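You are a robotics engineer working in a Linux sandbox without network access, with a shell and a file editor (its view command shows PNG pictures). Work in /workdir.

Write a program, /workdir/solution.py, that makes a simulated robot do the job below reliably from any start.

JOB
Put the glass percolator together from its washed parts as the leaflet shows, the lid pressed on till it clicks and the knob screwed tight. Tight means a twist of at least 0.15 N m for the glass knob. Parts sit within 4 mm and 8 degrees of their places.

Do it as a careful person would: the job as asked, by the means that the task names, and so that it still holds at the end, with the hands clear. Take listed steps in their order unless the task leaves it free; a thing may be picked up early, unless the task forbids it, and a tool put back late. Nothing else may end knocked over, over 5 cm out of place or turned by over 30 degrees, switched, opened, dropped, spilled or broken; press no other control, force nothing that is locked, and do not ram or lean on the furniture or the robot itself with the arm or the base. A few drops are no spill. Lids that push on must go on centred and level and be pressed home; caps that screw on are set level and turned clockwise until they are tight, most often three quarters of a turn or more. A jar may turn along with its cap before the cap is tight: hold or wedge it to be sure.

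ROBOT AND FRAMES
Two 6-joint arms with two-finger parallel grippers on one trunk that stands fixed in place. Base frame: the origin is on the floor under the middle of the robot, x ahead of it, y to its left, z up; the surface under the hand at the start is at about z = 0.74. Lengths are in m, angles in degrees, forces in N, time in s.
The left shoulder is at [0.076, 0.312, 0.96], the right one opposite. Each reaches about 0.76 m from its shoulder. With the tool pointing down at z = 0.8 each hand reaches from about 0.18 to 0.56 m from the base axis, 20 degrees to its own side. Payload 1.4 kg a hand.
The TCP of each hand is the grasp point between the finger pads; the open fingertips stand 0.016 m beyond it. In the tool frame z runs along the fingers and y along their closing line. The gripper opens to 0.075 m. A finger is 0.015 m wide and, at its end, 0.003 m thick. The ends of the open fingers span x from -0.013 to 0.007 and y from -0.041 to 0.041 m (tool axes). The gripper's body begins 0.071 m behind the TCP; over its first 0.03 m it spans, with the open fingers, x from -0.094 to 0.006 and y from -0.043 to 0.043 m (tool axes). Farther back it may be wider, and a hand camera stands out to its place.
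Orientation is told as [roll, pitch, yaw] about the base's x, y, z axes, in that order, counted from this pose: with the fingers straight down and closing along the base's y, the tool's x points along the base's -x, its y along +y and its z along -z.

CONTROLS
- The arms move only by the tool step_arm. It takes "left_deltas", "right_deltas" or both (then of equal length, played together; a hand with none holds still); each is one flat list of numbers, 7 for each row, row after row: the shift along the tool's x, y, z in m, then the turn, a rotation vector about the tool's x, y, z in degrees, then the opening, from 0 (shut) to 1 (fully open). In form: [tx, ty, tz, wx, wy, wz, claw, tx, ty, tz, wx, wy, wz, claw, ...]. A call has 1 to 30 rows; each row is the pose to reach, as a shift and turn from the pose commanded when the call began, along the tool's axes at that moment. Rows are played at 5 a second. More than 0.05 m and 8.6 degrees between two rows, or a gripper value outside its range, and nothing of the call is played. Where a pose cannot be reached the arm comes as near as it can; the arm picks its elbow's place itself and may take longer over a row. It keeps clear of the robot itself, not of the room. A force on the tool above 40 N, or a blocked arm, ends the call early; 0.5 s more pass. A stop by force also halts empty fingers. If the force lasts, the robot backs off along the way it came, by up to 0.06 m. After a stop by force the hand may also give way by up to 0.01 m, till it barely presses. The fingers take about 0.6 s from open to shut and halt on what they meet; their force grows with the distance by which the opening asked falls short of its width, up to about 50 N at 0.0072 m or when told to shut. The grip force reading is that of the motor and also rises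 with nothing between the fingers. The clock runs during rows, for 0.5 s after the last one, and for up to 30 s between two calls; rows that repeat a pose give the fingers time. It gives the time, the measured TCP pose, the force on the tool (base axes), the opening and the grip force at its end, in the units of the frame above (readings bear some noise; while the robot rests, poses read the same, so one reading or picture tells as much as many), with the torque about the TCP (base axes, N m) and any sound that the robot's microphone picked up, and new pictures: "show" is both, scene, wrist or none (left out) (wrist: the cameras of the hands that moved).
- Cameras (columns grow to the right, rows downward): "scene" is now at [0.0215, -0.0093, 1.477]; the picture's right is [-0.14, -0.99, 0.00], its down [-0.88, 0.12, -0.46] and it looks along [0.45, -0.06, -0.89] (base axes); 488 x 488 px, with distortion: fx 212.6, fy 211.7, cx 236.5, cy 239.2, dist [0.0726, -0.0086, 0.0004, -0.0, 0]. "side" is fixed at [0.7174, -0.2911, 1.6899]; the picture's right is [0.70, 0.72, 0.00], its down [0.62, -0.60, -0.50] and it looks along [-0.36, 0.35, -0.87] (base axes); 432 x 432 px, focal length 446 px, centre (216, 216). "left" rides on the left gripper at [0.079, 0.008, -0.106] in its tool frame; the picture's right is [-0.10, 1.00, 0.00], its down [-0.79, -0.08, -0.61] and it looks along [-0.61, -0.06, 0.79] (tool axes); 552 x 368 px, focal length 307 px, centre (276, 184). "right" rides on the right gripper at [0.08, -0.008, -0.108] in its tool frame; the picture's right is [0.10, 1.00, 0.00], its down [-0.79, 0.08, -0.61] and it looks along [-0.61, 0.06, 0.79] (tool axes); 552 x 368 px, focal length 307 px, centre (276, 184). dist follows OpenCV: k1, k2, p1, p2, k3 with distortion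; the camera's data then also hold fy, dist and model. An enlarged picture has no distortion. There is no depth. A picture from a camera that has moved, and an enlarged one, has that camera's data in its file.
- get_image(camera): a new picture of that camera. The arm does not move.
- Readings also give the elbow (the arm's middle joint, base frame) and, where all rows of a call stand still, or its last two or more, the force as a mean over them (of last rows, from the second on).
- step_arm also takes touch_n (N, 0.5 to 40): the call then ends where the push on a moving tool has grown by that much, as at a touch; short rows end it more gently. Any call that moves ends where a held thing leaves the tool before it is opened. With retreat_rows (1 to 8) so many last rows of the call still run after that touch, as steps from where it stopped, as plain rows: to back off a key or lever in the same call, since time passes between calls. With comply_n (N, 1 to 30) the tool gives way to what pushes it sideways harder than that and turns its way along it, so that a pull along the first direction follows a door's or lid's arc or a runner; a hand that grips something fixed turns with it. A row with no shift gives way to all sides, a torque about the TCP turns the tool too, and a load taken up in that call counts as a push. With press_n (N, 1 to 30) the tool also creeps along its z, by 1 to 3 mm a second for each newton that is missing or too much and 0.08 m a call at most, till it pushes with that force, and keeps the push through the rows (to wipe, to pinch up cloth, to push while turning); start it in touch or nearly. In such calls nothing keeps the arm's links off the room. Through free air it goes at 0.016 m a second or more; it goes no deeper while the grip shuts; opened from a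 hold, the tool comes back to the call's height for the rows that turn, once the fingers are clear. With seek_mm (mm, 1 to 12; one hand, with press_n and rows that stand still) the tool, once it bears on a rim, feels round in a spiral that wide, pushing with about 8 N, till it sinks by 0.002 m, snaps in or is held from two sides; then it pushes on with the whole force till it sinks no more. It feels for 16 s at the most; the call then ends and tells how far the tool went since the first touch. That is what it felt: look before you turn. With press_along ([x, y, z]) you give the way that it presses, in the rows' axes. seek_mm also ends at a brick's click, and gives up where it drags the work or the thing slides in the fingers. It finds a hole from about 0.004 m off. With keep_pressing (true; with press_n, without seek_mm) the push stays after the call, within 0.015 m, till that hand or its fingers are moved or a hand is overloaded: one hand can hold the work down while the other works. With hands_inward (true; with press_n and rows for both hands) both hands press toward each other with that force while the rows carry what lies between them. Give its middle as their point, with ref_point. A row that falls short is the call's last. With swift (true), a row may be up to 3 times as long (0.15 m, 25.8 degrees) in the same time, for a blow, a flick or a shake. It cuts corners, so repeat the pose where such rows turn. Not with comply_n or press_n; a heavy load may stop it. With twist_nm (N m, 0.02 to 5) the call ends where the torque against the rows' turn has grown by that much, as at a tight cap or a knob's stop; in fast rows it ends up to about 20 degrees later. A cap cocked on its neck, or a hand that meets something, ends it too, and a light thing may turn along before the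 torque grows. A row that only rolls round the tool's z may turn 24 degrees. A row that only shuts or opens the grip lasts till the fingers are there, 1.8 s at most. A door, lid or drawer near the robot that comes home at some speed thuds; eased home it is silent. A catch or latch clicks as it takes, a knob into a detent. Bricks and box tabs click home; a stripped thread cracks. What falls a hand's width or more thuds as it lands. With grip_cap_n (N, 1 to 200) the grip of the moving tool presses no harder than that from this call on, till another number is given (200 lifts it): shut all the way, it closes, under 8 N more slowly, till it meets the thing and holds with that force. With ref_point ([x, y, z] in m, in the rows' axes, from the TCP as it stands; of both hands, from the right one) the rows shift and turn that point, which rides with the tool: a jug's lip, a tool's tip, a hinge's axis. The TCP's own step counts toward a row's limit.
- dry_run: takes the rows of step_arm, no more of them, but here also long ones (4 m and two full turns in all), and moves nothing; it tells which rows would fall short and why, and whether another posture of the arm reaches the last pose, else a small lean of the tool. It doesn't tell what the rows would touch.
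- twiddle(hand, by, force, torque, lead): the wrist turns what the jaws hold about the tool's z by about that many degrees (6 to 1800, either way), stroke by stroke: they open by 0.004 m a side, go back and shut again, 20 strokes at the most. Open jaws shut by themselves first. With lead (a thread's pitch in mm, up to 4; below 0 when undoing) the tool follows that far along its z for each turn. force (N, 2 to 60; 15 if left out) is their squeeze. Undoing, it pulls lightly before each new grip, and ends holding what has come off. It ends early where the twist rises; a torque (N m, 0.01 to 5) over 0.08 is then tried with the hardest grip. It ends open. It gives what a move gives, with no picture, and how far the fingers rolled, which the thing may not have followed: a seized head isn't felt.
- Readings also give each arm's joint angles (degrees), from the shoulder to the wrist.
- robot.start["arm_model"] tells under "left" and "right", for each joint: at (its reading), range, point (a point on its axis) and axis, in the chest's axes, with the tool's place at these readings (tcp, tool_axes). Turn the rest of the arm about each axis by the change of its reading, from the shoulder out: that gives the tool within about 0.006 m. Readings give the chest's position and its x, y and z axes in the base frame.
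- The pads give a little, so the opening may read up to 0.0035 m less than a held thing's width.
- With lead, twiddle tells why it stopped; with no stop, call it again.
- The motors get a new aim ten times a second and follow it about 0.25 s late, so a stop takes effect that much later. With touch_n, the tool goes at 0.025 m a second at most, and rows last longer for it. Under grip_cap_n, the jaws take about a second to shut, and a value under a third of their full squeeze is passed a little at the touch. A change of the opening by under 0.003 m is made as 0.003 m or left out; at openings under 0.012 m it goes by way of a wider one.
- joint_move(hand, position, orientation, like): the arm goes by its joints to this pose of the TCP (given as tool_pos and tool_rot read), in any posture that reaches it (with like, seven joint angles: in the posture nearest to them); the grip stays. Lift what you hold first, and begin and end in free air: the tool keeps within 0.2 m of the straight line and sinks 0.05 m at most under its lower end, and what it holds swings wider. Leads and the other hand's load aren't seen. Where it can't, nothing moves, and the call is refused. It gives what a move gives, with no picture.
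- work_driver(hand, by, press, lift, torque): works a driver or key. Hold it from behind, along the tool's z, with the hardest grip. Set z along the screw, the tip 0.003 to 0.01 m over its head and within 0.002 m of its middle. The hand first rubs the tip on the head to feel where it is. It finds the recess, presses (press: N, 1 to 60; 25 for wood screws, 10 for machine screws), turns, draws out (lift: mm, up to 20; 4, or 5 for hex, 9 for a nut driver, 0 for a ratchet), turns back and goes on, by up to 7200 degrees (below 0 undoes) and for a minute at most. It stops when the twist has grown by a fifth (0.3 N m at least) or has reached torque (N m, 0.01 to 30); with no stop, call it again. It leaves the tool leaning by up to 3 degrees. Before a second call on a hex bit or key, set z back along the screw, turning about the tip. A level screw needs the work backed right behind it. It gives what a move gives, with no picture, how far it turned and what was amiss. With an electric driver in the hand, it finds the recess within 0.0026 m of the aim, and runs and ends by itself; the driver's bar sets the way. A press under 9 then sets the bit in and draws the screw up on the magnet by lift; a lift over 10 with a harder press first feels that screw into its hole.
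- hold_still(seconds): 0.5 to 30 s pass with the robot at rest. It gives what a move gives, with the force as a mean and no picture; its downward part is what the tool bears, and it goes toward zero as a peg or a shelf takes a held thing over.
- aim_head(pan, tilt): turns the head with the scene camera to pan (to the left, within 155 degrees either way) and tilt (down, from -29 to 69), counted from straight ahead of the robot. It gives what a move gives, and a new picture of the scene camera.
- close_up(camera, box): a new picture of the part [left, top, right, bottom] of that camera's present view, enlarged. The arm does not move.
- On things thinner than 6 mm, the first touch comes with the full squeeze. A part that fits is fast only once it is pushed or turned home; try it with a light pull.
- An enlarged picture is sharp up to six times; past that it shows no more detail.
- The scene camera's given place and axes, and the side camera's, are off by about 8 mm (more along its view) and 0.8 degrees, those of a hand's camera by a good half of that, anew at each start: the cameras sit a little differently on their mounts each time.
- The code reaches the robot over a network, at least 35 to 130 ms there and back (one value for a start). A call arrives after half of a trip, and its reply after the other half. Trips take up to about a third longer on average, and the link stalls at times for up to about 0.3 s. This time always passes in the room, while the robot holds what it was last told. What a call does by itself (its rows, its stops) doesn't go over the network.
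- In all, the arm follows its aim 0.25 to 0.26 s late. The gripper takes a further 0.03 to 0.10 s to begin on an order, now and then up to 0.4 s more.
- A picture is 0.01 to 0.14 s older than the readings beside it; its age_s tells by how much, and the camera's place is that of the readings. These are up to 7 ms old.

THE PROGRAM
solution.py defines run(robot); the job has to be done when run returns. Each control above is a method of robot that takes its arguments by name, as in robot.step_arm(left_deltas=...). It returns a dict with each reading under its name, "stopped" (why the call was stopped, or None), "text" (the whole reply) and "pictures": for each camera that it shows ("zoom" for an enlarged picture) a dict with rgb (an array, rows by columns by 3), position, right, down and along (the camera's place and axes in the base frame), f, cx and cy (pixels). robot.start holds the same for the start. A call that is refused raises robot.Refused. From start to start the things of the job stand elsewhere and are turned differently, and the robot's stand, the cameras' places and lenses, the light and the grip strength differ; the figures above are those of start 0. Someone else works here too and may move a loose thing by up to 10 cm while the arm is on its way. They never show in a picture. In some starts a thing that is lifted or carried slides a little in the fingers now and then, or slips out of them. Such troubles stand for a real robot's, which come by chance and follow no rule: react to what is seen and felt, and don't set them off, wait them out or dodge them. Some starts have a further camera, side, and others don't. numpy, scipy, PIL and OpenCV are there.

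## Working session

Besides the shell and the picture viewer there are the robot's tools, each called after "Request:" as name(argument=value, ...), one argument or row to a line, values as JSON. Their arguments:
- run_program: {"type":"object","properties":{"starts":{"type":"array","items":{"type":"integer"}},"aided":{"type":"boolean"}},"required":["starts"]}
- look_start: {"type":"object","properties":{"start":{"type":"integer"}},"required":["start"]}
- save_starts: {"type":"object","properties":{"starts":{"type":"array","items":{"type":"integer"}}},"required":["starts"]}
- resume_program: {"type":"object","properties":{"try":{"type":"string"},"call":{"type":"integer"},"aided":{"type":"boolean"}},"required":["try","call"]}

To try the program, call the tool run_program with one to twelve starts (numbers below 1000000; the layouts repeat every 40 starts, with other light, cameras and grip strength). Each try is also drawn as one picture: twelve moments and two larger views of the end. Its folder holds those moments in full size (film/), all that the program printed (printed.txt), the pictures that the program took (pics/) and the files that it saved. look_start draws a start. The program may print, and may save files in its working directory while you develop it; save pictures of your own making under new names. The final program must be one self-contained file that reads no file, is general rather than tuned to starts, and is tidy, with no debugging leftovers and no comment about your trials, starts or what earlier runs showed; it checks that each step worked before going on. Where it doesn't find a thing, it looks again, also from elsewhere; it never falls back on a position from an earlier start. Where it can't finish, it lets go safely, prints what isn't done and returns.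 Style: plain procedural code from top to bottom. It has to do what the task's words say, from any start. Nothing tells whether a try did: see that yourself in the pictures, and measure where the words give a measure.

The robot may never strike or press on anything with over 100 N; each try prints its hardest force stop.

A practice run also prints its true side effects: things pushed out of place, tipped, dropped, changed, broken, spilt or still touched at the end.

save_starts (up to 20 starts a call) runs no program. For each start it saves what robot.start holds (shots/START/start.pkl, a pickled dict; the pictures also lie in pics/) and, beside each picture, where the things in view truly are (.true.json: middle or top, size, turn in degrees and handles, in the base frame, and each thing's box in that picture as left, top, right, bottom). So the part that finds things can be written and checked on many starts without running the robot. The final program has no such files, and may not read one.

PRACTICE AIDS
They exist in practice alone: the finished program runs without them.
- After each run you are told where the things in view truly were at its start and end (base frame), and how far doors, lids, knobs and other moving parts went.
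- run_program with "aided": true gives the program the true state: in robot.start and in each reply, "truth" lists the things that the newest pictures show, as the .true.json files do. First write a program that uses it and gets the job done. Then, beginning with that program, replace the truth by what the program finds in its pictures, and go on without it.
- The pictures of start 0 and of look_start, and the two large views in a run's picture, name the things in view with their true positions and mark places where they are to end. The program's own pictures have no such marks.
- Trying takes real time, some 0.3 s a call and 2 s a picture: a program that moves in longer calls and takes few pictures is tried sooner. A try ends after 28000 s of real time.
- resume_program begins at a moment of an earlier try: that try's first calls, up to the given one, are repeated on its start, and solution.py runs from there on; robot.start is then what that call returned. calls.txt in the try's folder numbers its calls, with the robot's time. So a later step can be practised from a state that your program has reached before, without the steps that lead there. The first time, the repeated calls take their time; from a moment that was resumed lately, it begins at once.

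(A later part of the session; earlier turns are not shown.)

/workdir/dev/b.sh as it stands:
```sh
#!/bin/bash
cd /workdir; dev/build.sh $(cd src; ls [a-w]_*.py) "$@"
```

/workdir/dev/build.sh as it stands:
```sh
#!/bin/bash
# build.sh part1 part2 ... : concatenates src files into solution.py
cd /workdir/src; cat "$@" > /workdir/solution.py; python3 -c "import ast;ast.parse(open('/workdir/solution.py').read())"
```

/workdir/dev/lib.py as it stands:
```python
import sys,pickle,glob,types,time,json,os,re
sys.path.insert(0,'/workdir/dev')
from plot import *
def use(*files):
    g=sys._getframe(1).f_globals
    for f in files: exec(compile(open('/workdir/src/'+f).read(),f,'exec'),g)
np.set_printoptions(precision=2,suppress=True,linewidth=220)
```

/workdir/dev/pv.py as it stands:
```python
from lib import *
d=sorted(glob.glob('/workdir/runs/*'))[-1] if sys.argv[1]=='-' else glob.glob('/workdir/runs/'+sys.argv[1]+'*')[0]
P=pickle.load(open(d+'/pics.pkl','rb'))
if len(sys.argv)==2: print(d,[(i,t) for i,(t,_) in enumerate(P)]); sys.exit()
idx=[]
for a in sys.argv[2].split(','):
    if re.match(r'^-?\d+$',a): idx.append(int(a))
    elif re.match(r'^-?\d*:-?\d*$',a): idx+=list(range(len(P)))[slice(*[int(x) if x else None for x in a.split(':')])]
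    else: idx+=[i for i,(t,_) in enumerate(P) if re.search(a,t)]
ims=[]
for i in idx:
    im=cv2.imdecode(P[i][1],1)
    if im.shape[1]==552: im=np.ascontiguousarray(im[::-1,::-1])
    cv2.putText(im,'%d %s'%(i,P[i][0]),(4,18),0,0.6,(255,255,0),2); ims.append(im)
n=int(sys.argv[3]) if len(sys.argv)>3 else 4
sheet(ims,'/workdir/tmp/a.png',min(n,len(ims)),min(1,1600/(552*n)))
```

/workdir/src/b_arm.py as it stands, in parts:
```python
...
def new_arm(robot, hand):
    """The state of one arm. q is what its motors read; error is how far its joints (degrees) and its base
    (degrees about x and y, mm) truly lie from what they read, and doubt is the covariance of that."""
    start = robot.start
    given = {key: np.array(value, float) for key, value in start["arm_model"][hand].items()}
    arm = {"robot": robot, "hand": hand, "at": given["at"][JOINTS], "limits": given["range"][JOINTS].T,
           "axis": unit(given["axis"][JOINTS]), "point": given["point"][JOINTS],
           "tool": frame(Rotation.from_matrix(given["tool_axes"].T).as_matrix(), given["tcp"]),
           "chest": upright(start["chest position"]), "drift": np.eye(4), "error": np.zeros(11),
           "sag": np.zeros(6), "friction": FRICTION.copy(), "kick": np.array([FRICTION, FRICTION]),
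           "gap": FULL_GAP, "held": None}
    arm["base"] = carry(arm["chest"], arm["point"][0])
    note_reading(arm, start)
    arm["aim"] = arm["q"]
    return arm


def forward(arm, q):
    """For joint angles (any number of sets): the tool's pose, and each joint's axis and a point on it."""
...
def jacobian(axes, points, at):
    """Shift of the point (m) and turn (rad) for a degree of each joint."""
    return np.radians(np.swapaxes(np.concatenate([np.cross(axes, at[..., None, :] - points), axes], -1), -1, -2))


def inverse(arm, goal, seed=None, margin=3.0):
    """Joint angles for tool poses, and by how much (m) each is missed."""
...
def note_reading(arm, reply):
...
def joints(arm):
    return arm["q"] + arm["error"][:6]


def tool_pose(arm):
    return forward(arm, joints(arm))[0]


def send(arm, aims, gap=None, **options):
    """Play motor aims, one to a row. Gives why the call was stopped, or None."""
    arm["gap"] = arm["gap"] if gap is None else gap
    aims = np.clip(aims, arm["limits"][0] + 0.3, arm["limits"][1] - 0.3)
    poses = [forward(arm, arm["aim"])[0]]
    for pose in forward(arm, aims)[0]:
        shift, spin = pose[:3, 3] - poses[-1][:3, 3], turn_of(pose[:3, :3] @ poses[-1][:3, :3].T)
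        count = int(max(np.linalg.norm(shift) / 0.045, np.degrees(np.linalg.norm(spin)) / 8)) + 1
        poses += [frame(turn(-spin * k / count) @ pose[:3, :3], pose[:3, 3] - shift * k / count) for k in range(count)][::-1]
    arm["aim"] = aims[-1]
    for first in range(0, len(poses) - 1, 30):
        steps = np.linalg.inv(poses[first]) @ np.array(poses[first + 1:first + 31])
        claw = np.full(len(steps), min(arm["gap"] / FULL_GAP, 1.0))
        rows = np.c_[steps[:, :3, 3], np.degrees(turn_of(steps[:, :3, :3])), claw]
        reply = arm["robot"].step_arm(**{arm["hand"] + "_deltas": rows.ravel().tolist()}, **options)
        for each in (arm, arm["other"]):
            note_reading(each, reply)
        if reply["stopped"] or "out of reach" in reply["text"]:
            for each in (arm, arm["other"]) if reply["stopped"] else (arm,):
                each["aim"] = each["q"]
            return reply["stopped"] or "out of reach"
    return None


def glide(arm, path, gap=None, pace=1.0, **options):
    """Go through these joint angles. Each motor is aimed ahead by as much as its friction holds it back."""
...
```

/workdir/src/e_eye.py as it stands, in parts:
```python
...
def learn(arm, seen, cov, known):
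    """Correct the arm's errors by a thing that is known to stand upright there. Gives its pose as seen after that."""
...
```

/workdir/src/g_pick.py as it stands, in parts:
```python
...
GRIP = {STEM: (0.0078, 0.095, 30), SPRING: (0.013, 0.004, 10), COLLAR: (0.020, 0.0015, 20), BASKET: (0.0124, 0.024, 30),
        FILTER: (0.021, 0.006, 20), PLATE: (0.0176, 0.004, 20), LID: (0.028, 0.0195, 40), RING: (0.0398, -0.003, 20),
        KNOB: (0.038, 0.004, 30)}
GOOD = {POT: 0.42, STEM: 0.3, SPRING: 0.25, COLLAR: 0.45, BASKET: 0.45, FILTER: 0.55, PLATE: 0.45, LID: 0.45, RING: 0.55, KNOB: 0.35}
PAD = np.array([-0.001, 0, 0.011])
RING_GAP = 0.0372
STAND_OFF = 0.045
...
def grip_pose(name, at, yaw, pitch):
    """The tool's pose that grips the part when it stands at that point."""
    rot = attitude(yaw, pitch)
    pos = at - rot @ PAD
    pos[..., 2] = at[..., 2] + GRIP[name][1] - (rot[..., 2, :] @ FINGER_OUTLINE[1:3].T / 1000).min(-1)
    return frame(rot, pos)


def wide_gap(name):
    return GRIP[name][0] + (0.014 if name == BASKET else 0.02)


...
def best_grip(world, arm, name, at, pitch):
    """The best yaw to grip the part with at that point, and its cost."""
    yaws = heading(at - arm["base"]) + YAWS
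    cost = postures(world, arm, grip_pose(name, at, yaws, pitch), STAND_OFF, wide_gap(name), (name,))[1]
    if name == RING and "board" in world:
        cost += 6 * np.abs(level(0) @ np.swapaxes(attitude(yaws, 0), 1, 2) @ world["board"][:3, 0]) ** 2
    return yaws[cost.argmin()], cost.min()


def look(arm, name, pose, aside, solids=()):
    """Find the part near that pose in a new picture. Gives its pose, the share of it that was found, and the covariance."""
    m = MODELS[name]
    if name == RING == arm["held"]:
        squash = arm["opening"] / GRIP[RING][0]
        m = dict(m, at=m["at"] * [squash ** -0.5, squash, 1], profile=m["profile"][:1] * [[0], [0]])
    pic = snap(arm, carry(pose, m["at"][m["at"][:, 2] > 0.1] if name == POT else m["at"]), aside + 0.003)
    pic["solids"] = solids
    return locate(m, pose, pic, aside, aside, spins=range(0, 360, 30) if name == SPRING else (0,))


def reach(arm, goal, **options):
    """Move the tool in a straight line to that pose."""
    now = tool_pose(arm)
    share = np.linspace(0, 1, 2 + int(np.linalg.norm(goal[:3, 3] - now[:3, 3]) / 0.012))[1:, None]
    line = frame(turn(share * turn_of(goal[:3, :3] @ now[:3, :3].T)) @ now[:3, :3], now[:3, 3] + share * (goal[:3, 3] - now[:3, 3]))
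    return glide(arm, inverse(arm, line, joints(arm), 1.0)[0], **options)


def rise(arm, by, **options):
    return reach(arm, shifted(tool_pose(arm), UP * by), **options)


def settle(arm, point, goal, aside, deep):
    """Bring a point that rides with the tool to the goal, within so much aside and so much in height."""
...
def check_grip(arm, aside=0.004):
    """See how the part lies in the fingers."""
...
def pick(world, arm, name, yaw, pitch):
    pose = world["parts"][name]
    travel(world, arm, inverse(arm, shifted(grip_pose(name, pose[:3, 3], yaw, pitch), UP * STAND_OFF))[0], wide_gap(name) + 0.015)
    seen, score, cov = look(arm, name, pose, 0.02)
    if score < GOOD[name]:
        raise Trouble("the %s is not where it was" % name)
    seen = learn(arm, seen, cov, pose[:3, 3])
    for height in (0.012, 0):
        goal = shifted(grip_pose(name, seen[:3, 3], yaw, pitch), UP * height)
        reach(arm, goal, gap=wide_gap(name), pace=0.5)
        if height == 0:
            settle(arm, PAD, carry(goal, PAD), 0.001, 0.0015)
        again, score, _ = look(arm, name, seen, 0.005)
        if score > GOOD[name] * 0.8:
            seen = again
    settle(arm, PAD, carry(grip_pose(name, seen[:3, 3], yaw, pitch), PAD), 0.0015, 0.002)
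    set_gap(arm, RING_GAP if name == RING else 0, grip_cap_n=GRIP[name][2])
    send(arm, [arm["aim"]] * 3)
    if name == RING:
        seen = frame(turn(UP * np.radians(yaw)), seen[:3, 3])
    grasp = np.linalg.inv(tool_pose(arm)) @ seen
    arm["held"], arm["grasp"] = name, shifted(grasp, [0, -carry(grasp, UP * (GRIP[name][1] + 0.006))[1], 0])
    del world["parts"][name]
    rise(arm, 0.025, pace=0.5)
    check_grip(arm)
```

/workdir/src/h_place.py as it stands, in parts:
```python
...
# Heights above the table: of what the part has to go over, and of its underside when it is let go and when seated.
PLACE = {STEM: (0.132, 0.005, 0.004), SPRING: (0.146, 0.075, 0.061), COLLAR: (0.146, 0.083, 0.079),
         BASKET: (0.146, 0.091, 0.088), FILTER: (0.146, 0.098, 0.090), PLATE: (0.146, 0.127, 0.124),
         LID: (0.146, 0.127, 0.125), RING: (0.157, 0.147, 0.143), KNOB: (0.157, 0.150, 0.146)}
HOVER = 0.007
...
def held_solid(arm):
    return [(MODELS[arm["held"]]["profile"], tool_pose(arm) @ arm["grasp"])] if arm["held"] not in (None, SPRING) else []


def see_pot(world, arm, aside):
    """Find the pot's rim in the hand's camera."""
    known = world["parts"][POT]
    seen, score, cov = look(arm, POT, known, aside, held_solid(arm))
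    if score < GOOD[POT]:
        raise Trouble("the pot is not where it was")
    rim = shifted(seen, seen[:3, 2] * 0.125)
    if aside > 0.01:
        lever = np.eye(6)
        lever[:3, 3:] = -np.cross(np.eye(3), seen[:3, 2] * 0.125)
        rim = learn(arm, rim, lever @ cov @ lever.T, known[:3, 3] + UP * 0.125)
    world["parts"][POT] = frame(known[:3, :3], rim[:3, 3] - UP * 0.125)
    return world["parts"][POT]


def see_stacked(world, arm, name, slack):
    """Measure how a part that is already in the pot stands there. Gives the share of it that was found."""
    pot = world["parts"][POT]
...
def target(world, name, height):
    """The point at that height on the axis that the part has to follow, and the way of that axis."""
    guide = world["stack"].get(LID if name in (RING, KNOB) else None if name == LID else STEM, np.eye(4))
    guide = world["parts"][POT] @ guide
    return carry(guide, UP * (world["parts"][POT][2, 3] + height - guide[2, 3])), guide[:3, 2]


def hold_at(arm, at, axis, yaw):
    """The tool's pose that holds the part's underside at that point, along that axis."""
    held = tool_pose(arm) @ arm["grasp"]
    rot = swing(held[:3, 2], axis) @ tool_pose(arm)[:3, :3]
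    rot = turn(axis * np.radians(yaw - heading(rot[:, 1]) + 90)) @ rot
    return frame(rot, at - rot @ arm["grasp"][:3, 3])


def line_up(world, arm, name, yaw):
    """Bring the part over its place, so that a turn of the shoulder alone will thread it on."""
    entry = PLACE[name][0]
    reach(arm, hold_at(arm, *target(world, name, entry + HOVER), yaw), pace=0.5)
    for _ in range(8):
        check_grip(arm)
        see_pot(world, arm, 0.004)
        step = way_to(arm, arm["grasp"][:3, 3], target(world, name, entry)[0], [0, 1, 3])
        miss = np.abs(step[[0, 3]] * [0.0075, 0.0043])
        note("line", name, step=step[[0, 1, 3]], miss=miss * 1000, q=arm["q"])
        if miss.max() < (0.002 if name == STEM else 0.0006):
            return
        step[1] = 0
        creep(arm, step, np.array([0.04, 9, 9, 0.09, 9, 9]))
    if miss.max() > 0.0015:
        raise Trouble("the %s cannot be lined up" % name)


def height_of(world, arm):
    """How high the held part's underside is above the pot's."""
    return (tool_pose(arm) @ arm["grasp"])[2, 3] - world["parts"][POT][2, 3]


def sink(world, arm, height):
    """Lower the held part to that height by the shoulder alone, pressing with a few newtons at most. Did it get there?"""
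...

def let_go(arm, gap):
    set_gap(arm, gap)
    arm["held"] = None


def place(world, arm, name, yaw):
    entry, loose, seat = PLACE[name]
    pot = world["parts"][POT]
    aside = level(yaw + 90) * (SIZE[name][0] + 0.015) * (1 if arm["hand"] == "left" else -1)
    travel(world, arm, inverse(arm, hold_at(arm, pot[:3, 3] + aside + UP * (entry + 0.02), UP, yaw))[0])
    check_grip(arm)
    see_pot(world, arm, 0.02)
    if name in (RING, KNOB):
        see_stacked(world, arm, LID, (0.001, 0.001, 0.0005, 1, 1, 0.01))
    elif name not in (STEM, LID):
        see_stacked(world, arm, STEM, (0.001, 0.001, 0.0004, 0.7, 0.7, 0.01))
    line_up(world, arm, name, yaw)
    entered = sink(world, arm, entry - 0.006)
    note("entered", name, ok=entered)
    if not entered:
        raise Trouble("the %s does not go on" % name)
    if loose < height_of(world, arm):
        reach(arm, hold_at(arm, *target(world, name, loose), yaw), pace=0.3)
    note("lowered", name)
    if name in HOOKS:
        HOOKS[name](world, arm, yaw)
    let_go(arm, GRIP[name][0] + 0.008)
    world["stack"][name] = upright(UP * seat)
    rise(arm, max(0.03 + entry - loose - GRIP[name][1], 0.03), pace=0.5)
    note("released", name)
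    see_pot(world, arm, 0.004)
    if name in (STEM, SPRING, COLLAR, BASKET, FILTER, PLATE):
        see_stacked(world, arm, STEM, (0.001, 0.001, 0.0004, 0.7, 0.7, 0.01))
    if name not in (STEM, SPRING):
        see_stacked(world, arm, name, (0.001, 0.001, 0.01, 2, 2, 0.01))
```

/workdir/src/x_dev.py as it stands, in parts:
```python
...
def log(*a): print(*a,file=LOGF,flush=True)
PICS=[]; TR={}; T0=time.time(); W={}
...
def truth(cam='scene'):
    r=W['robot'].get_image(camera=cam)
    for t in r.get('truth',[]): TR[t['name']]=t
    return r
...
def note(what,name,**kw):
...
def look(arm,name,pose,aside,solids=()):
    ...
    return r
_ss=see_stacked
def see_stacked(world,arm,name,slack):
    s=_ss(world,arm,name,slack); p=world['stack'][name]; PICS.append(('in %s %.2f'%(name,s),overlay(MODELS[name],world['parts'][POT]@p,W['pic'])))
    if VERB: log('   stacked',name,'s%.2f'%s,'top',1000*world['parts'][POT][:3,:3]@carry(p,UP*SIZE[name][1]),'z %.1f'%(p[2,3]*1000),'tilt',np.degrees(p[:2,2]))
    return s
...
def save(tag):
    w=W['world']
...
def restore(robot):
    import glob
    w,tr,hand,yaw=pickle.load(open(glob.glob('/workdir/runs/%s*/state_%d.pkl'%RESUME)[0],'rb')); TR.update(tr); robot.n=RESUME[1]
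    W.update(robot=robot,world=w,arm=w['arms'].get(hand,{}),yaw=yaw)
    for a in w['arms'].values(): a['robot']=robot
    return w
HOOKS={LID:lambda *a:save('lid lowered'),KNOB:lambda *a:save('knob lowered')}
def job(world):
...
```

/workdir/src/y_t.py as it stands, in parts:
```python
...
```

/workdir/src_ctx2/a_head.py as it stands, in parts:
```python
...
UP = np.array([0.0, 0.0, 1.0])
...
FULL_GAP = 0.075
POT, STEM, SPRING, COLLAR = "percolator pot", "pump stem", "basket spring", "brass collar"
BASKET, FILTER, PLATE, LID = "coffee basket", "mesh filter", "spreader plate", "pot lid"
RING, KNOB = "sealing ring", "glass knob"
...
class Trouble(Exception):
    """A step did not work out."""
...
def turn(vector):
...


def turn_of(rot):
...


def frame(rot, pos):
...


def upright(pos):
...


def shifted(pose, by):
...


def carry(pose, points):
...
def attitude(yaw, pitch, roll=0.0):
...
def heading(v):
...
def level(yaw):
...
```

```bash
cd /workdir && python3 - <<'E'
s=open('src/b_arm.py').read()
s=s.replace('''0.92])

''','''0.92])
STIFFNESS = np.radians([80.0, 80, 80, 10, 10, 10])

''',1)
s=s.replace('''        for each in (arm, arm["other"]):
            note_reading(each, reply)
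''','''        arm["heard"] += " " + (reply.get("heard") or "")
        for each in (arm, arm["other"]):
            note_reading(each, reply)
''').replace('''"gap": FULL_GAP, "held": None}''','''"gap": FULL_GAP, "held": None, "heard": ""}''')
s+='''

def strain(arm, q, point, force, torque=(0, 0, 0)):
    """How far the motors have to be aimed beyond q for the tool to exert this force and torque at a point of its own."""
    pose, axes, points = forward(arm, q)
    return np.r_[force, torque] @ np.degrees(jacobian(axes, points, carry(pose, point))) / STIFFNESS


def press(arm, point, force):
    """Push straight down with a point of the tool."""
    aim = arm["q"] + arm["sag"] + strain(arm, joints(arm), point, -force * UP)
    return send(arm, list(np.linspace(arm["aim"], aim, 4)[1:]) + [aim] * 2)
'''
open('src/b_arm.py','w').write(s)
s=open('src/h_place.py').read()
a=s.index('def see_pot'); b=s.index('def see_stacked')
s=s[:a]+'''def see_pot(world, arm, aside):
    """Find the pot in the hand's camera by its rim, or by its lid once that is on."""
    known, lift = world["parts"][POT], UP * PLACE[LID][2]
    name = LID if LID in world["stack"] else POT
    seen, score, cov = look(arm, name, shifted(known, lift) if name == LID else known, aside, held_solid(arm))
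    if score < GOOD[name]:
        raise Trouble("the pot is not where it was")
    lever = np.eye(6)
    if name == POT:
        lever[:3, 3:] = np.cross(np.eye(3), -lift)
        seen = seen @ upright(lift)
    if aside > 0.01:
        seen = learn(arm, seen, lever @ cov @ lever.T, known[:3, 3] + lift)
    world["parts"][POT] = frame(known[:3, :3], seen[:3, 3] - lift)


'''+s[b:]
s=s.replace('''def let_go(''','''def press_lid(world, arm):
    """Press the lid down, harder step by step, till it clicks."""
    middle = carry(arm["grasp"], UP * 0.025)
    for force in (6, 10, 14, 17, 20, 23, 26, 30, 34):
        if press(arm, middle, force) or "snap" in arm["heard"] or "click" in arm["heard"]:
            break
    press(arm, middle, 0)
    note("pressed", LID, force=force)
    if "snap" not in arm["heard"] and "click" not in arm["heard"]:
        raise Trouble("the lid does not click")


def let_go(''')
s=s.replace('''    if name in HOOKS:''','''    if name == LID:
        press_lid(world, arm)
    if name in HOOKS:''').replace('''    line_up(world, arm, name, yaw)
    entered''','''    line_up(world, arm, name, yaw)
    arm["heard"] = ""
    entered''')
s=s.replace('''    if name in (RING, KNOB):
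        see_stacked(world, arm, LID, (0.001, 0.001, 0.0005, 1, 1, 0.01))
    elif name not in (STEM, LID):''','''    if name not in (STEM, LID, RING, KNOB):''').replace("if name not in (STEM, SPRING):","if name not in (STEM, SPRING, LID):")
s=s.replace("world[\"stack\"].get(LID if name in (RING, KNOB) else None if name == LID else STEM, np.eye(4))","np.eye(4) if name in (STEM, LID, RING, KNOB) else world[\"stack\"][STEM]")
s=s.replace("COLLAR: (0.146, 0.083, 0.079)","COLLAR: (0.146, 0.083, 0.080)").replace("(0.146, 0.091, 0.088), FILTER: (0.146, 0.098, 0.090), PLATE: (0.146, 0.127, 0.124)","(0.146, 0.092, 0.089), FILTER: (0.146, 0.098, 0.091), PLATE: (0.146, 0.127, 0.125)").replace("0.075, 0.061","0.075, 0.062")
open('src/h_place.py','w').write(s)
s=open('src/x_dev.py').read()
s=s.replace("HOOKS={LID:lambda *a:save('lid lowered'),KNOB:lambda *a:save('knob lowered')}","def stop(*a):\n    save('knob lowered'); raise Trouble('stop')\nHOOKS={KNOB:stop}").replace("a['robot']=robot\n    return w","a['robot']=robot; a.setdefault('heard','')\n    return w")
open('src/x_dev.py','w').write(s)
E
echo "RESUME=('019',242)" > src/y_t.py; dev/b.sh x_dev.py y_t.py
```

```text
(no output)
```

Request:
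resume_program(
  try="019_start3",
  call=242,
  aided=true,
)

```text
start 3: the program ran to its end; ended at 428 s after 60 calls; force stops 0; side effects: none; picture: runs/022_start3/film.png
truly, at the start (base frame, m): percolator pot middle [0.345, -0.108, 0.806], turned -61.0 degrees; pump stem middle [0.548, 0.309, 0.811], turned -114.0 degrees; basket spring middle [0.418, 0.291, 0.749], turned -108.0 degrees; brass collar middle [0.338, 0.378, 0.744], turned 102.0 degrees; coffee basket middle [0.504, -0.213, 0.758], turned -22.0 degrees; mesh filter middle [0.587, 0.078, 0.75], turned 167.0 degrees; spreader plate middle [0.269, 0.098, 0.748], turned -81.0 degrees; sealing ring middle [0.475, 0.118, 0.762], turned -59.0 degrees; pot lid middle [0.579, -0.358, 0.756], turned 129.0 degrees; glass knob middle [0.585, -0.21, 0.754], turned -136.0 degrees; draining board middle [0.449, 0.16, 0.75], turned -59.0 degrees
truly, at the end (base frame, m): percolator pot middle [0.344, -0.108, 0.806], turned -60.0 degrees; pump stem middle [0.337, -0.096, 0.815], turned -173.0 degrees; basket spring middle [0.337, -0.096, 0.811], turned -164.0 degrees; brass collar middle [0.337, -0.096, 0.824], turned 29.0 degrees; coffee basket middle [0.337, -0.096, 0.847], turned 3.0 degrees; mesh filter middle [0.336, -0.095, 0.841], turned 130.0 degrees; spreader plate middle [0.337, -0.095, 0.872], turned -107.0 degrees; sealing ring middle [0.474, 0.119, 0.762], turned -54.0 degrees; pot lid middle [0.338, -0.097, 0.881], turned 171.0 degrees; glass knob middle [0.585, -0.21, 0.754], turned -136.0 degrees; draining board middle [0.449, 0.16, 0.75], turned -59.0 degrees; leaflet middle [0.751, -0.027, 0.873], turned -89.0 degrees
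TROUBLE the sealing ring is not to be seen in the fingers
```

```bash
cd /workdir && cut -c1-130 runs/022_start3/log.txt | sed -n '/pressed/,$p' | grep -v "line \|look pot"
```

```text
  pressed force=17.0 true-pot [-0.1   0.78] z 125 tilt 0 | bel [ -0.52   0.72 125.16] F [-0. -1. -0.]
  released  true-pot [-0.1   0.78] z 125 tilt 0 F [ 0. -0.  0.]
STATE 281 sealing ring
sealing ring left cost 0.6 pitch -22 yaw 21 -55
   look sealing ring s0.93 d [0.87 0.7  0.1 ] tilt [ 0.03 -0.23]
   look sealing ring s0.89 d [ 0.75  0.1  -0.67] tilt [-0.01 -0.14]
   look sealing ring s0.87 d [-0.44 -1.28  0.11] tilt [ 0.01 -0.07]
   look sealing ring s0.08 d [-3.46 -4.98  7.31] tilt [0.49 0.65]
   look sealing ring s0.72 d [ -8.5   -3.33 -13.77] tilt [4.51 2.4 ]
  grasp [13.91 -0.04 22.2 ] open 36.4
   look sealing ring s0.05 d [-1.33  0.13  3.65] tilt [0.88 1.03]
   look sealing ring s0.05 d [ 3.03 -9.68 -4.53] tilt [ 0.75 -0.46]
left err [ 0.01  0.43  0.16  2.33  0.19 -0.98  0.32 -1.06  7.8  -1.41 -5.76] kick [0.8  1.72 1.   1.77 1.15 0.92 0.62 1.85 1.   1.
right err [-0.06  0.3  -0.09 -1.28 -1.13  1.37 -0.03 -0.67 -7.73 -3.93 -2.6 ] kick [0.63 1.77 1.   1.22 1.15 0.92 0.68 1.6  1.   1
```

```bash
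cd /workdir && python3 dev/pv.py 022 -6:-1,-1 3
```

```text
(no output)
```

View /workdir/tmp/a.png

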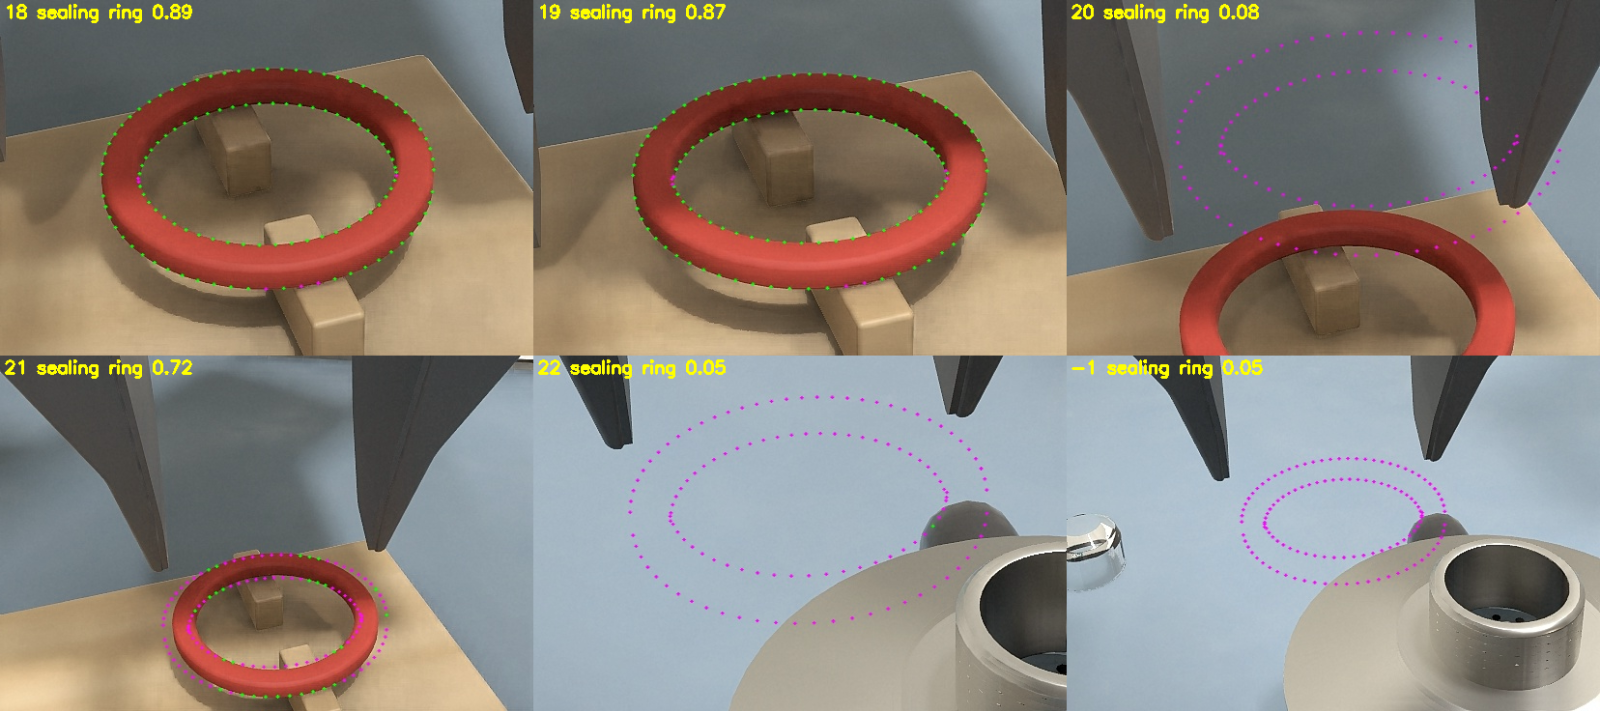

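```bash
cd /workdir && cat > src/y_t.py <<'E'
RESUME=('022',281)
_sg=set_gap
def set_gap(arm,gap,**kw):
    if gap!=RING_GAP: return _sg(arm,gap,**kw)
    save('ring'); home=tool_pose(arm); h=arm['hand']
    def show(tag):
        z=W['robot'].close_up(camera=h,box=[186,130,366,250])['pictures']['zoom']['rgb']; PICS.append((tag+' %.1f %.1fN'%(arm['opening']*1000,arm['reply'][h+'_finger_force']),z)); print(PICS[-1][0])
    PICS.clear()
    for g,cap in ((0.0372,20),(0.035,20),(0.033,20),(0.030,20),(0,1),(0.033,1)):
        _sg(arm,g,grip_cap_n=cap); send(arm,[arm['aim']]*5); show('g%.0f cap%d'%(g*1000,cap)); rise(arm,0.012,pace=0.3); show('up'); reach(arm,home,pace=0.3); _sg(arm,0.05); send(arm,[arm['aim']]*5)
    raise Trouble('stop')
E
dev/b.sh x_dev.py y_t.py
```

```text
(no output)
```

Request:
resume_program(
  try="022_start3",
  call=281,
  aided=true,
)

```text
start 3: the program ran to its end; ended at 478 s after 60 calls; force stops 0; side effects: none; picture: runs/023_start3/film.png
truly, at the start (base frame, m): percolator pot middle [0.345, -0.108, 0.806], turned -61.0 degrees; pump stem middle [0.548, 0.309, 0.811], turned -114.0 degrees; basket spring middle [0.418, 0.291, 0.749], turned -108.0 degrees; brass collar middle [0.338, 0.378, 0.744], turned 102.0 degrees; coffee basket middle [0.504, -0.213, 0.758], turned -22.0 degrees; mesh filter middle [0.587, 0.078, 0.75], turned 167.0 degrees; spreader plate middle [0.269, 0.098, 0.748], turned -81.0 degrees; sealing ring middle [0.475, 0.118, 0.762], turned -59.0 degrees; pot lid middle [0.579, -0.358, 0.756], turned 129.0 degrees; glass knob middle [0.585, -0.21, 0.754], turned -136.0 degrees; draining board middle [0.449, 0.16, 0.75], turned -59.0 degrees
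truly, at the end (base frame, m): percolator pot middle [0.344, -0.108, 0.806], turned -60.0 degrees; spreader plate middle [0.337, -0.095, 0.872], turned -107.0 degrees; sealing ring middle [0.468, 0.134, 0.754], turned -70.0 degrees; pot lid middle [0.338, -0.097, 0.881], turned 171.0 degrees; glass knob middle [0.585, -0.21, 0.754], turned -136.0 degrees; draining board middle [0.451, 0.156, 0.75], turned -59.0 degrees; leaflet middle [0.751, -0.027, 0.873], turned -89.0 degrees
g37 cap20 36.6 1.1N
up 36.4 0.0N
g35 cap20 35.5 0.1N
up 35.5 0.1N
g33 cap20 32.7 0.0N
up 32.7 0.1N
g30 cap20 31.6 0.0N
up 31.6 0.0N
g0 cap1 12.7 0.1N
up 5.3 4.7N
g33 cap1 30.7 0.0N
up 30.7 0.0N
TROUBLE stop
```

```bash
cd /workdir && python3 dev/pv.py 023 : 4; grep STATE runs/023*/log.txt
```

```text
STATE 281 sealing ring
STATE 293 ring
```

View /workdir/tmp/a.png

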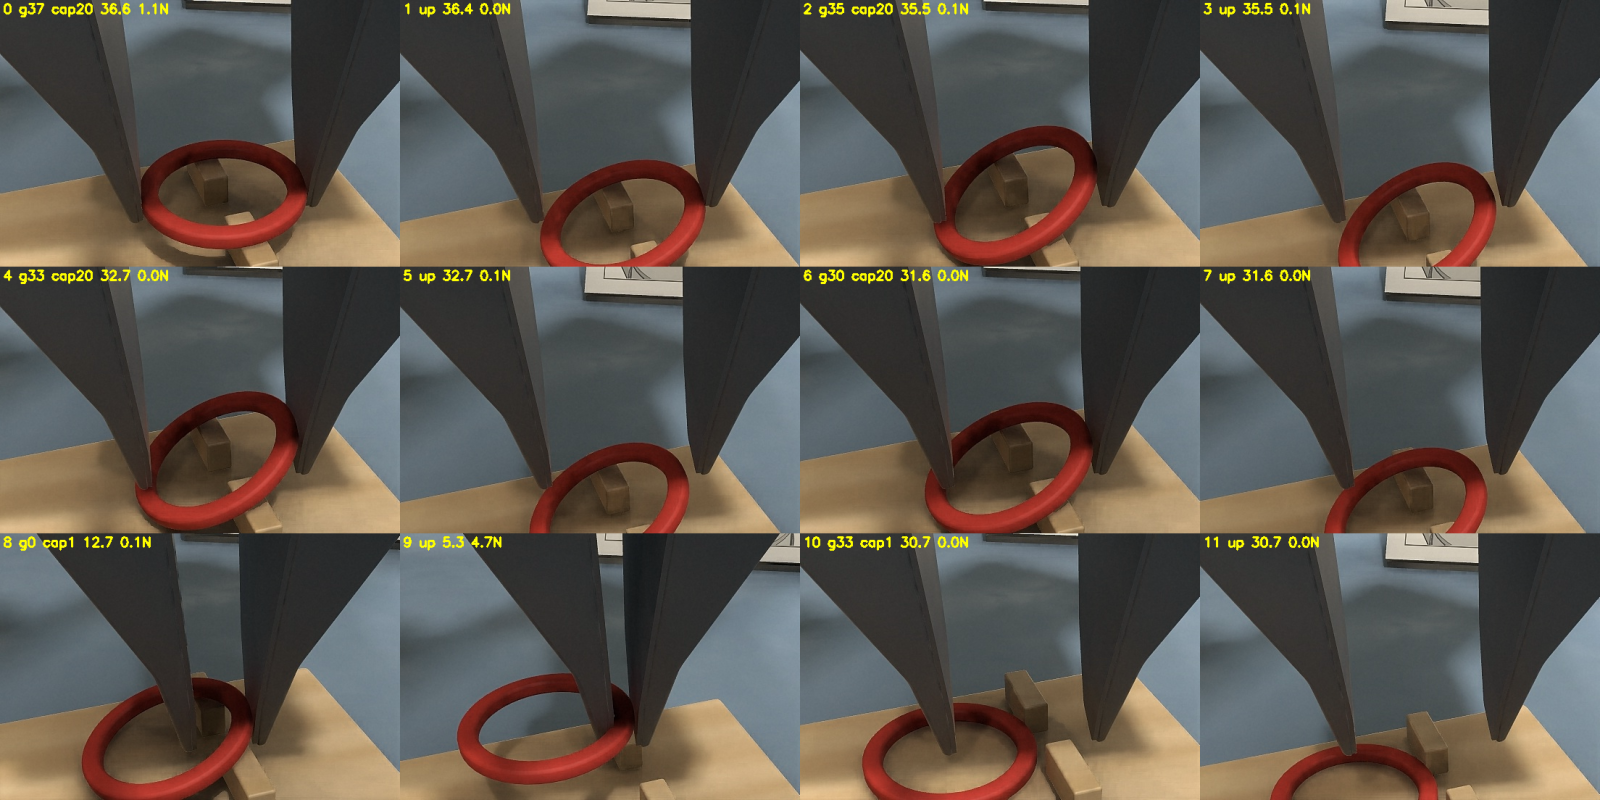

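```bash
cd /workdir && python3 - <<'E'
s=open('src/g_pick.py').read()
s=s.replace('''    if name == RING == arm["held"]:
        squash = arm["opening"] / GRIP[RING][0]
        m = dict(m, at=m["at"] * [squash ** -0.5, squash, 1], profile=m["profile"][:1] * [[0], [0]])
''','')
s=s.replace('''    set_gap(arm, RING_GAP if name == RING else 0, grip_cap_n=GRIP[name][2])
    send(arm, [arm["aim"]] * 3)
    if name == RING:
        seen = frame(turn(UP * np.radians(yaw)), seen[:3, 3])
    grasp = np.linalg.inv(tool_pose(arm)) @ seen
    arm["held"], arm["grasp"] = name, shifted(grasp, [0, -carry(grasp, UP * (GRIP[name][1] + 0.006))[1], 0])
''','''    set_gap(arm, 0, grip_cap_n=GRIP[name][2])
    send(arm, [arm["aim"]] * 3)
    grasp = np.linalg.inv(tool_pose(arm)) @ seen
    centring = RING_WALL * (name == RING) - carry(grasp, UP * (GRIP[name][1] + 0.006))[1]
    arm["held"], arm["grasp"] = name, shifted(grasp, [0, centring, 0])
''').replace("RING_GAP = 0.0372","RING_WALL = 0.0174").replace("RING: (0.0398, -0.003, 20)","RING: (0.0045, -0.003, 12)")
s=s.replace("    pos = at - rot @ PAD\n","    pos = at - rot @ (PAD + [0.002, RING_WALL, 0] if name == RING else PAD)\n")
s=s.replace("(0.014 if name == BASKET else 0.02)","(0.014 if name in (BASKET, RING) else 0.02)")
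s=s.replace("np.abs(level(0) @ np.swapaxes(attitude(yaws, 0), 1, 2) @ world[\"board\"][:3, 0]) ** 2","np.cos(np.radians(yaws - heading(world[\"board\"][:3, 0]))) ** 4")
open('src/g_pick.py','w').write(s)
s=open('src/h_place.py').read()
s=s.replace('''    held = tool_pose(arm) @ arm["grasp"]
    rot = swing''','''    if arm["held"] == RING:
        axis = turn(level(yaw) * np.radians(-10)) @ axis
    held = tool_pose(arm) @ arm["grasp"]
    rot = swing''').replace("rot = turn(axis * np.radians(yaw - heading(rot[:, 1]) + 90)) @ rot","rot = turn(axis * np.radians((yaw - heading(rot[:, 1]) + 270) % 360 - 180)) @ rot")
s=s.replace("RING: (0.157, 0.147, 0.143), KNOB: (0.157, 0.150, 0.146)","RING: (0.160, 0.158, 0.143), KNOB: (0.157, 0.152, 0.146)")
s=s.replace('''    entered = sink(world, arm, entry - 0.006)''','''    entered = sink(world, arm, max(entry - 0.006, loose))''')
s=s.replace("    if loose < height_of(world, arm):","    if loose < entry - 0.006:")
open('src/h_place.py','w').write(s)
E
echo "RESUME=('022',281)" > src/y_t.py; dev/b.sh x_dev.py y_t.py
```

```text
(no output)
```

Request:
resume_program(
  try="022_start3",
  call=281,
  aided=true,
)

```text
start 3: the program ran to its end; ended at 488 s after 65 calls; force stops 0; side effects: pc knob is still touched; picture: runs/024_start3/film.png
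truly, at the start (base frame, m): percolator pot middle [0.345, -0.108, 0.806], turned -61.0 degrees; pump stem middle [0.548, 0.309, 0.811], turned -114.0 degrees; basket spring middle [0.418, 0.291, 0.749], turned -108.0 degrees; brass collar middle [0.338, 0.378, 0.744], turned 102.0 degrees; coffee basket middle [0.504, -0.213, 0.758], turned -22.0 degrees; mesh filter middle [0.587, 0.078, 0.75], turned 167.0 degrees; spreader plate middle [0.269, 0.098, 0.748], turned -81.0 degrees; sealing ring middle [0.475, 0.118, 0.762], turned -59.0 degrees; pot lid middle [0.579, -0.358, 0.756], turned 129.0 degrees; glass knob middle [0.585, -0.21, 0.754], turned -136.0 degrees; draining board middle [0.449, 0.16, 0.75], turned -59.0 degrees
truly, at the end (base frame, m): percolator pot middle [0.344, -0.108, 0.806], turned -60.0 degrees; pump stem middle [0.337, -0.096, 0.815], turned -173.0 degrees; spreader plate middle [0.337, -0.095, 0.872], turned -107.0 degrees; sealing ring middle [0.338, -0.098, 0.885], turned -148.0 degrees; pot lid middle [0.338, -0.097, 0.881], turned 171.0 degrees; glass knob middle [0.338, -0.097, 0.908], turned -110.0 degrees; draining board middle [0.449, 0.16, 0.75], turned -59.0 degrees; leaflet middle [0.751, -0.027, 0.873], turned -89.0 degrees
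TROUBLE stop
```

```bash
cd /workdir && cut -c1-130 runs/024_start3/log.txt | grep -v "line \|look pot"; python3 dev/pv.py 024 'ent.*ring,rel.*ring,in seal,3,4,-5,-3,-1' 4
```

```text
STATE 281 sealing ring
sealing ring left cost 0.5 pitch -22 yaw 21 -55
   look sealing ring s0.94 d [1.01 0.8  0.1 ] tilt [ 0.07 -0.15]
   look sealing ring s0.90 d [ 0.57 -0.29 -0.31] tilt [-0.04 -0.  ]
   look sealing ring s0.88 d [-0.12 -0.76  0.12] tilt [-0.09 -0.1 ]
   look sealing ring s0.89 d [3.09 0.74 1.22] tilt [ 0.13 -4.9 ]
  grasp [-1.4  17.09 12.7 ] open 5.0
   look sealing ring s0.90 d [ 0.01 -0.07 -0.12] tilt [8.1  6.14]
   look sealing ring s0.90 d [-0.06  0.08  0.04] tilt [8.49 5.36]
   look sealing ring s0.89 d [-0.04  0.03 -0.07] tilt [8.61 5.67]
  entered ok=1.0 true-pot [-0.1   0.78] z 156 tilt 10 | bel [ -0.15   0.68 159.2 ] F [-1.  1. -2.]
  lowered  true-pot [-0.1   0.78] z 156 tilt 10 | bel [ -0.15   0.68 159.2 ] F [-1.  1. -2.]
  released  true-pot [-0.1   0.78] z 143 tilt 17 F [ 1. -0. -1.]
   stacked sealing ring s0.23 top [ -2.74  -2.07 153.95] z 149.9 tilt [ 2.25 -0.19]
STATE 322 glass knob
glass knob right cost 0.0 pitch -22 yaw 10 36
   look glass knob s0.59 d [ 1.81 -0.51 -0.46] tilt [-0.7  -0.89]
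   look glass knob s0.59 d [-0.56 -0.97  1.43] tilt [-0.06  0.12]
   look glass knob s0.60 d [0.02 0.69 0.12] tilt [0.14 0.2 ]
   look glass knob s0.58 d [-0.07 -0.03  0.1 ] tilt [1.19 0.36]
  grasp [ 3.68 -0.05 20.99] open 36.9
   look glass knob s0.54 d [ 0.5   0.36 -0.5 ] tilt [0.83 0.05]
   look glass knob s0.52 d [ 0.4   0.31 -0.24] tilt [-0.1  -0.54]
  entered ok=1.0 true-pot [-0.1   0.78] z 154 tilt 1 | bel [ -0.07   0.36 153.16] F [-0. -0. -1.]
  lowered  true-pot [-0.1   0.78] z 154 tilt 1 | bel [ -0.07   0.36 153.16] F [-0. -0. -1.]
STATE 346 knob lowered
left err [ 0.02  0.43  0.17  2.3   0.27 -1.04  0.32 -1.08  7.84 -1.26 -5.96] kick [0.75 1.54 1.   1.77 1.15 0.92 0.68 1.85 1.   1.
right err [-0.05  0.31 -0.09 -1.27 -1.1   1.34 -0.02 -0.65 -7.82 -3.96 -2.33] kick [0.63 1.77 1.   1.22 1.15 0.92 0.68 1.6  1.   1
```

View /workdir/tmp/a.png

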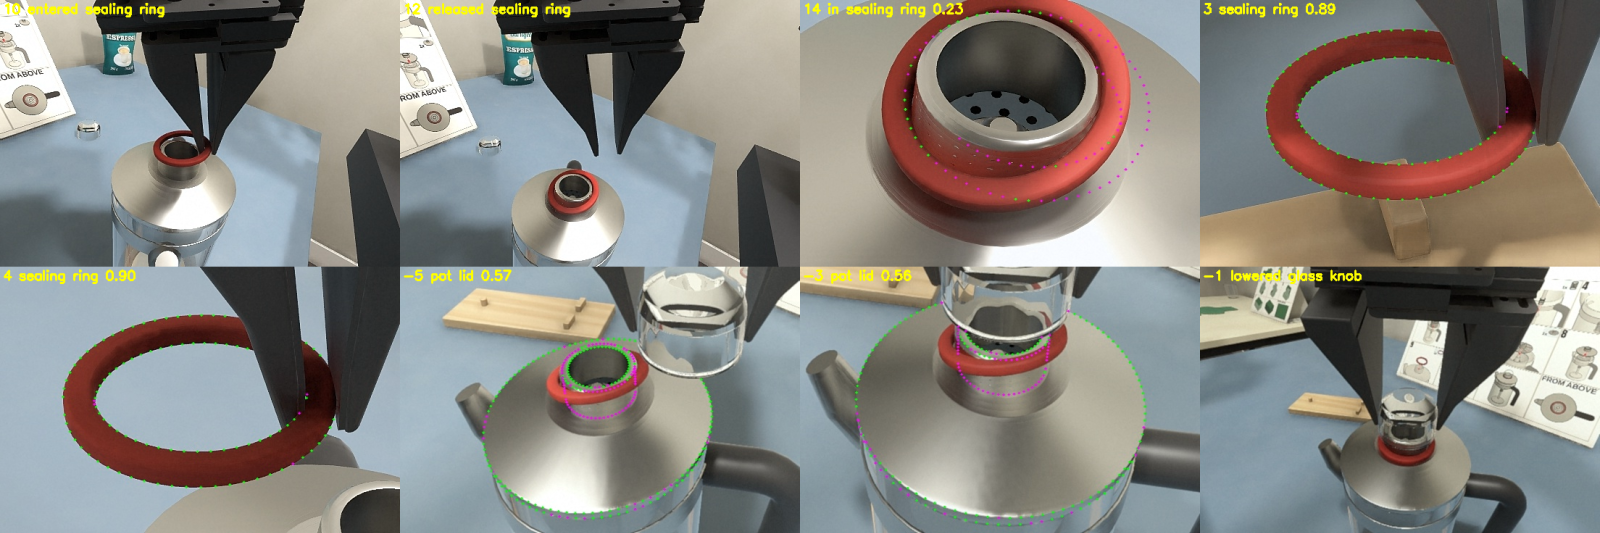

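```bash
cd /workdir && cat > src/y_t.py <<'E'
RESUME=('024',346)
def job(world):
    arm=W['arm']; robot=W['robot']; h=arm['hand']; P=10
    set_gap(arm,0,grip_cap_n=200); mid=carry(arm['grasp'],UP*0.01); total=0
    press(arm,mid,P); note('pressed',KNOB)
    for stroke in range(6):
        for k in range(9):
            t0=tool_pose(arm); c=carry(t0,mid); rows=[]
            for a in (3.3,6.7,10):
                R=turn(-UP*np.radians(a)); rows.append(inverse(arm,frame(R,c-R@c)@t0,joints(arm),1)[0])
            way=np.clip((rows[-1]-joints(arm))/0.25,-1,1)
            aims=[q-arm['error'][:6]+arm['sag']+way*arm['friction']+strain(arm,q,mid,-P*UP) for q in rows]
            send(arm,aims+aims[-1:]*2); t1=tool_pose(arm); got=-np.degrees(turn_of(t1[:3,:3]@t0[:3,:3].T))[2]; total+=got
            r=arm['reply']; F=np.array(r[h+'_mean force']); tz=(np.array(r[h+'_torque'])+np.cross(t1[:3,3]-carry(t1,mid),F))[2]
            truth(h); log('%3.0f got %.1f tz %.2f F %s z %.1f | knob %s %s tilt %s lid %s pot %s %s'%(total,got,tz,F.round(0),height_of(world,arm)*1000,TR[KNOB]['yaw'],TR[KNOB]['foot_top_z'][0],TR[KNOB]['tilt'],TR[LID]['yaw'],TR[POT]['yaw'],TR[POT]['centre'][:2]))
            if abs(TR[POT]['yaw']+60)>25: return
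        press(arm,mid,0); set_gap(arm,0.052); t0=tool_pose(arm); c=world['parts'][POT][:3,3]+UP*(height_of(world,arm)+0.001)
        yaw=heading(t0[:3,1])-90; goal=hold_at(arm,c,UP,36+45)
        R=[turn(UP*np.radians(a)) for a in np.linspace(yaw-81,0,8)[1:]]
        glide(arm,inverse(arm,np.array([frame(r,c-r@c)@goal for r in R]),joints(arm),1)[0],pace=0.7); settle(arm,mid,carry(goal,mid),0.0008,0.0015)
        set_gap(arm,0); send(arm,[arm['aim']]*3); check_grip(arm); mid=carry(arm['grasp'],UP*0.01); press(arm,mid,P); log('regrip',arm['grasp'][:3,3]*1000)
E
dev/b.sh x_dev.py y_t.py
```

```text
(no output)
```

Request:
resume_program(
  try="024_start3",
  call=346,
  aided=true,
)

```text
start 3: the program ran to its end; ended at 663 s after 140 calls; force stops 0; side effects: none; picture: runs/025_start3/film.png
truly, at the start (base frame, m): percolator pot middle [0.345, -0.108, 0.806], turned -61.0 degrees; pump stem middle [0.548, 0.309, 0.811], turned -114.0 degrees; basket spring middle [0.418, 0.291, 0.749], turned -108.0 degrees; brass collar middle [0.338, 0.378, 0.744], turned 102.0 degrees; coffee basket middle [0.504, -0.213, 0.758], turned -22.0 degrees; mesh filter middle [0.587, 0.078, 0.75], turned 167.0 degrees; spreader plate middle [0.269, 0.098, 0.748], turned -81.0 degrees; sealing ring middle [0.475, 0.118, 0.762], turned -59.0 degrees; pot lid middle [0.579, -0.358, 0.756], turned 129.0 degrees; glass knob middle [0.585, -0.21, 0.754], turned -136.0 degrees; draining board middle [0.449, 0.16, 0.75], turned -59.0 degrees
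truly, at the end (base frame, m): percolator pot middle [0.346, -0.098, 0.806], turned -63.0 degrees; sealing ring middle [0.34, -0.087, 0.885], turned -151.0 degrees; pot lid middle [0.34, -0.087, 0.881], turned 168.0 degrees; glass knob middle [0.34, -0.087, 0.904], turned 166.0 degrees; draining board middle [0.449, 0.16, 0.75], turned -59.0 degrees; leaflet middle [0.751, -0.027, 0.873], turned -89.0 degrees
TROUBLE the glass knob is not in the fingers
```

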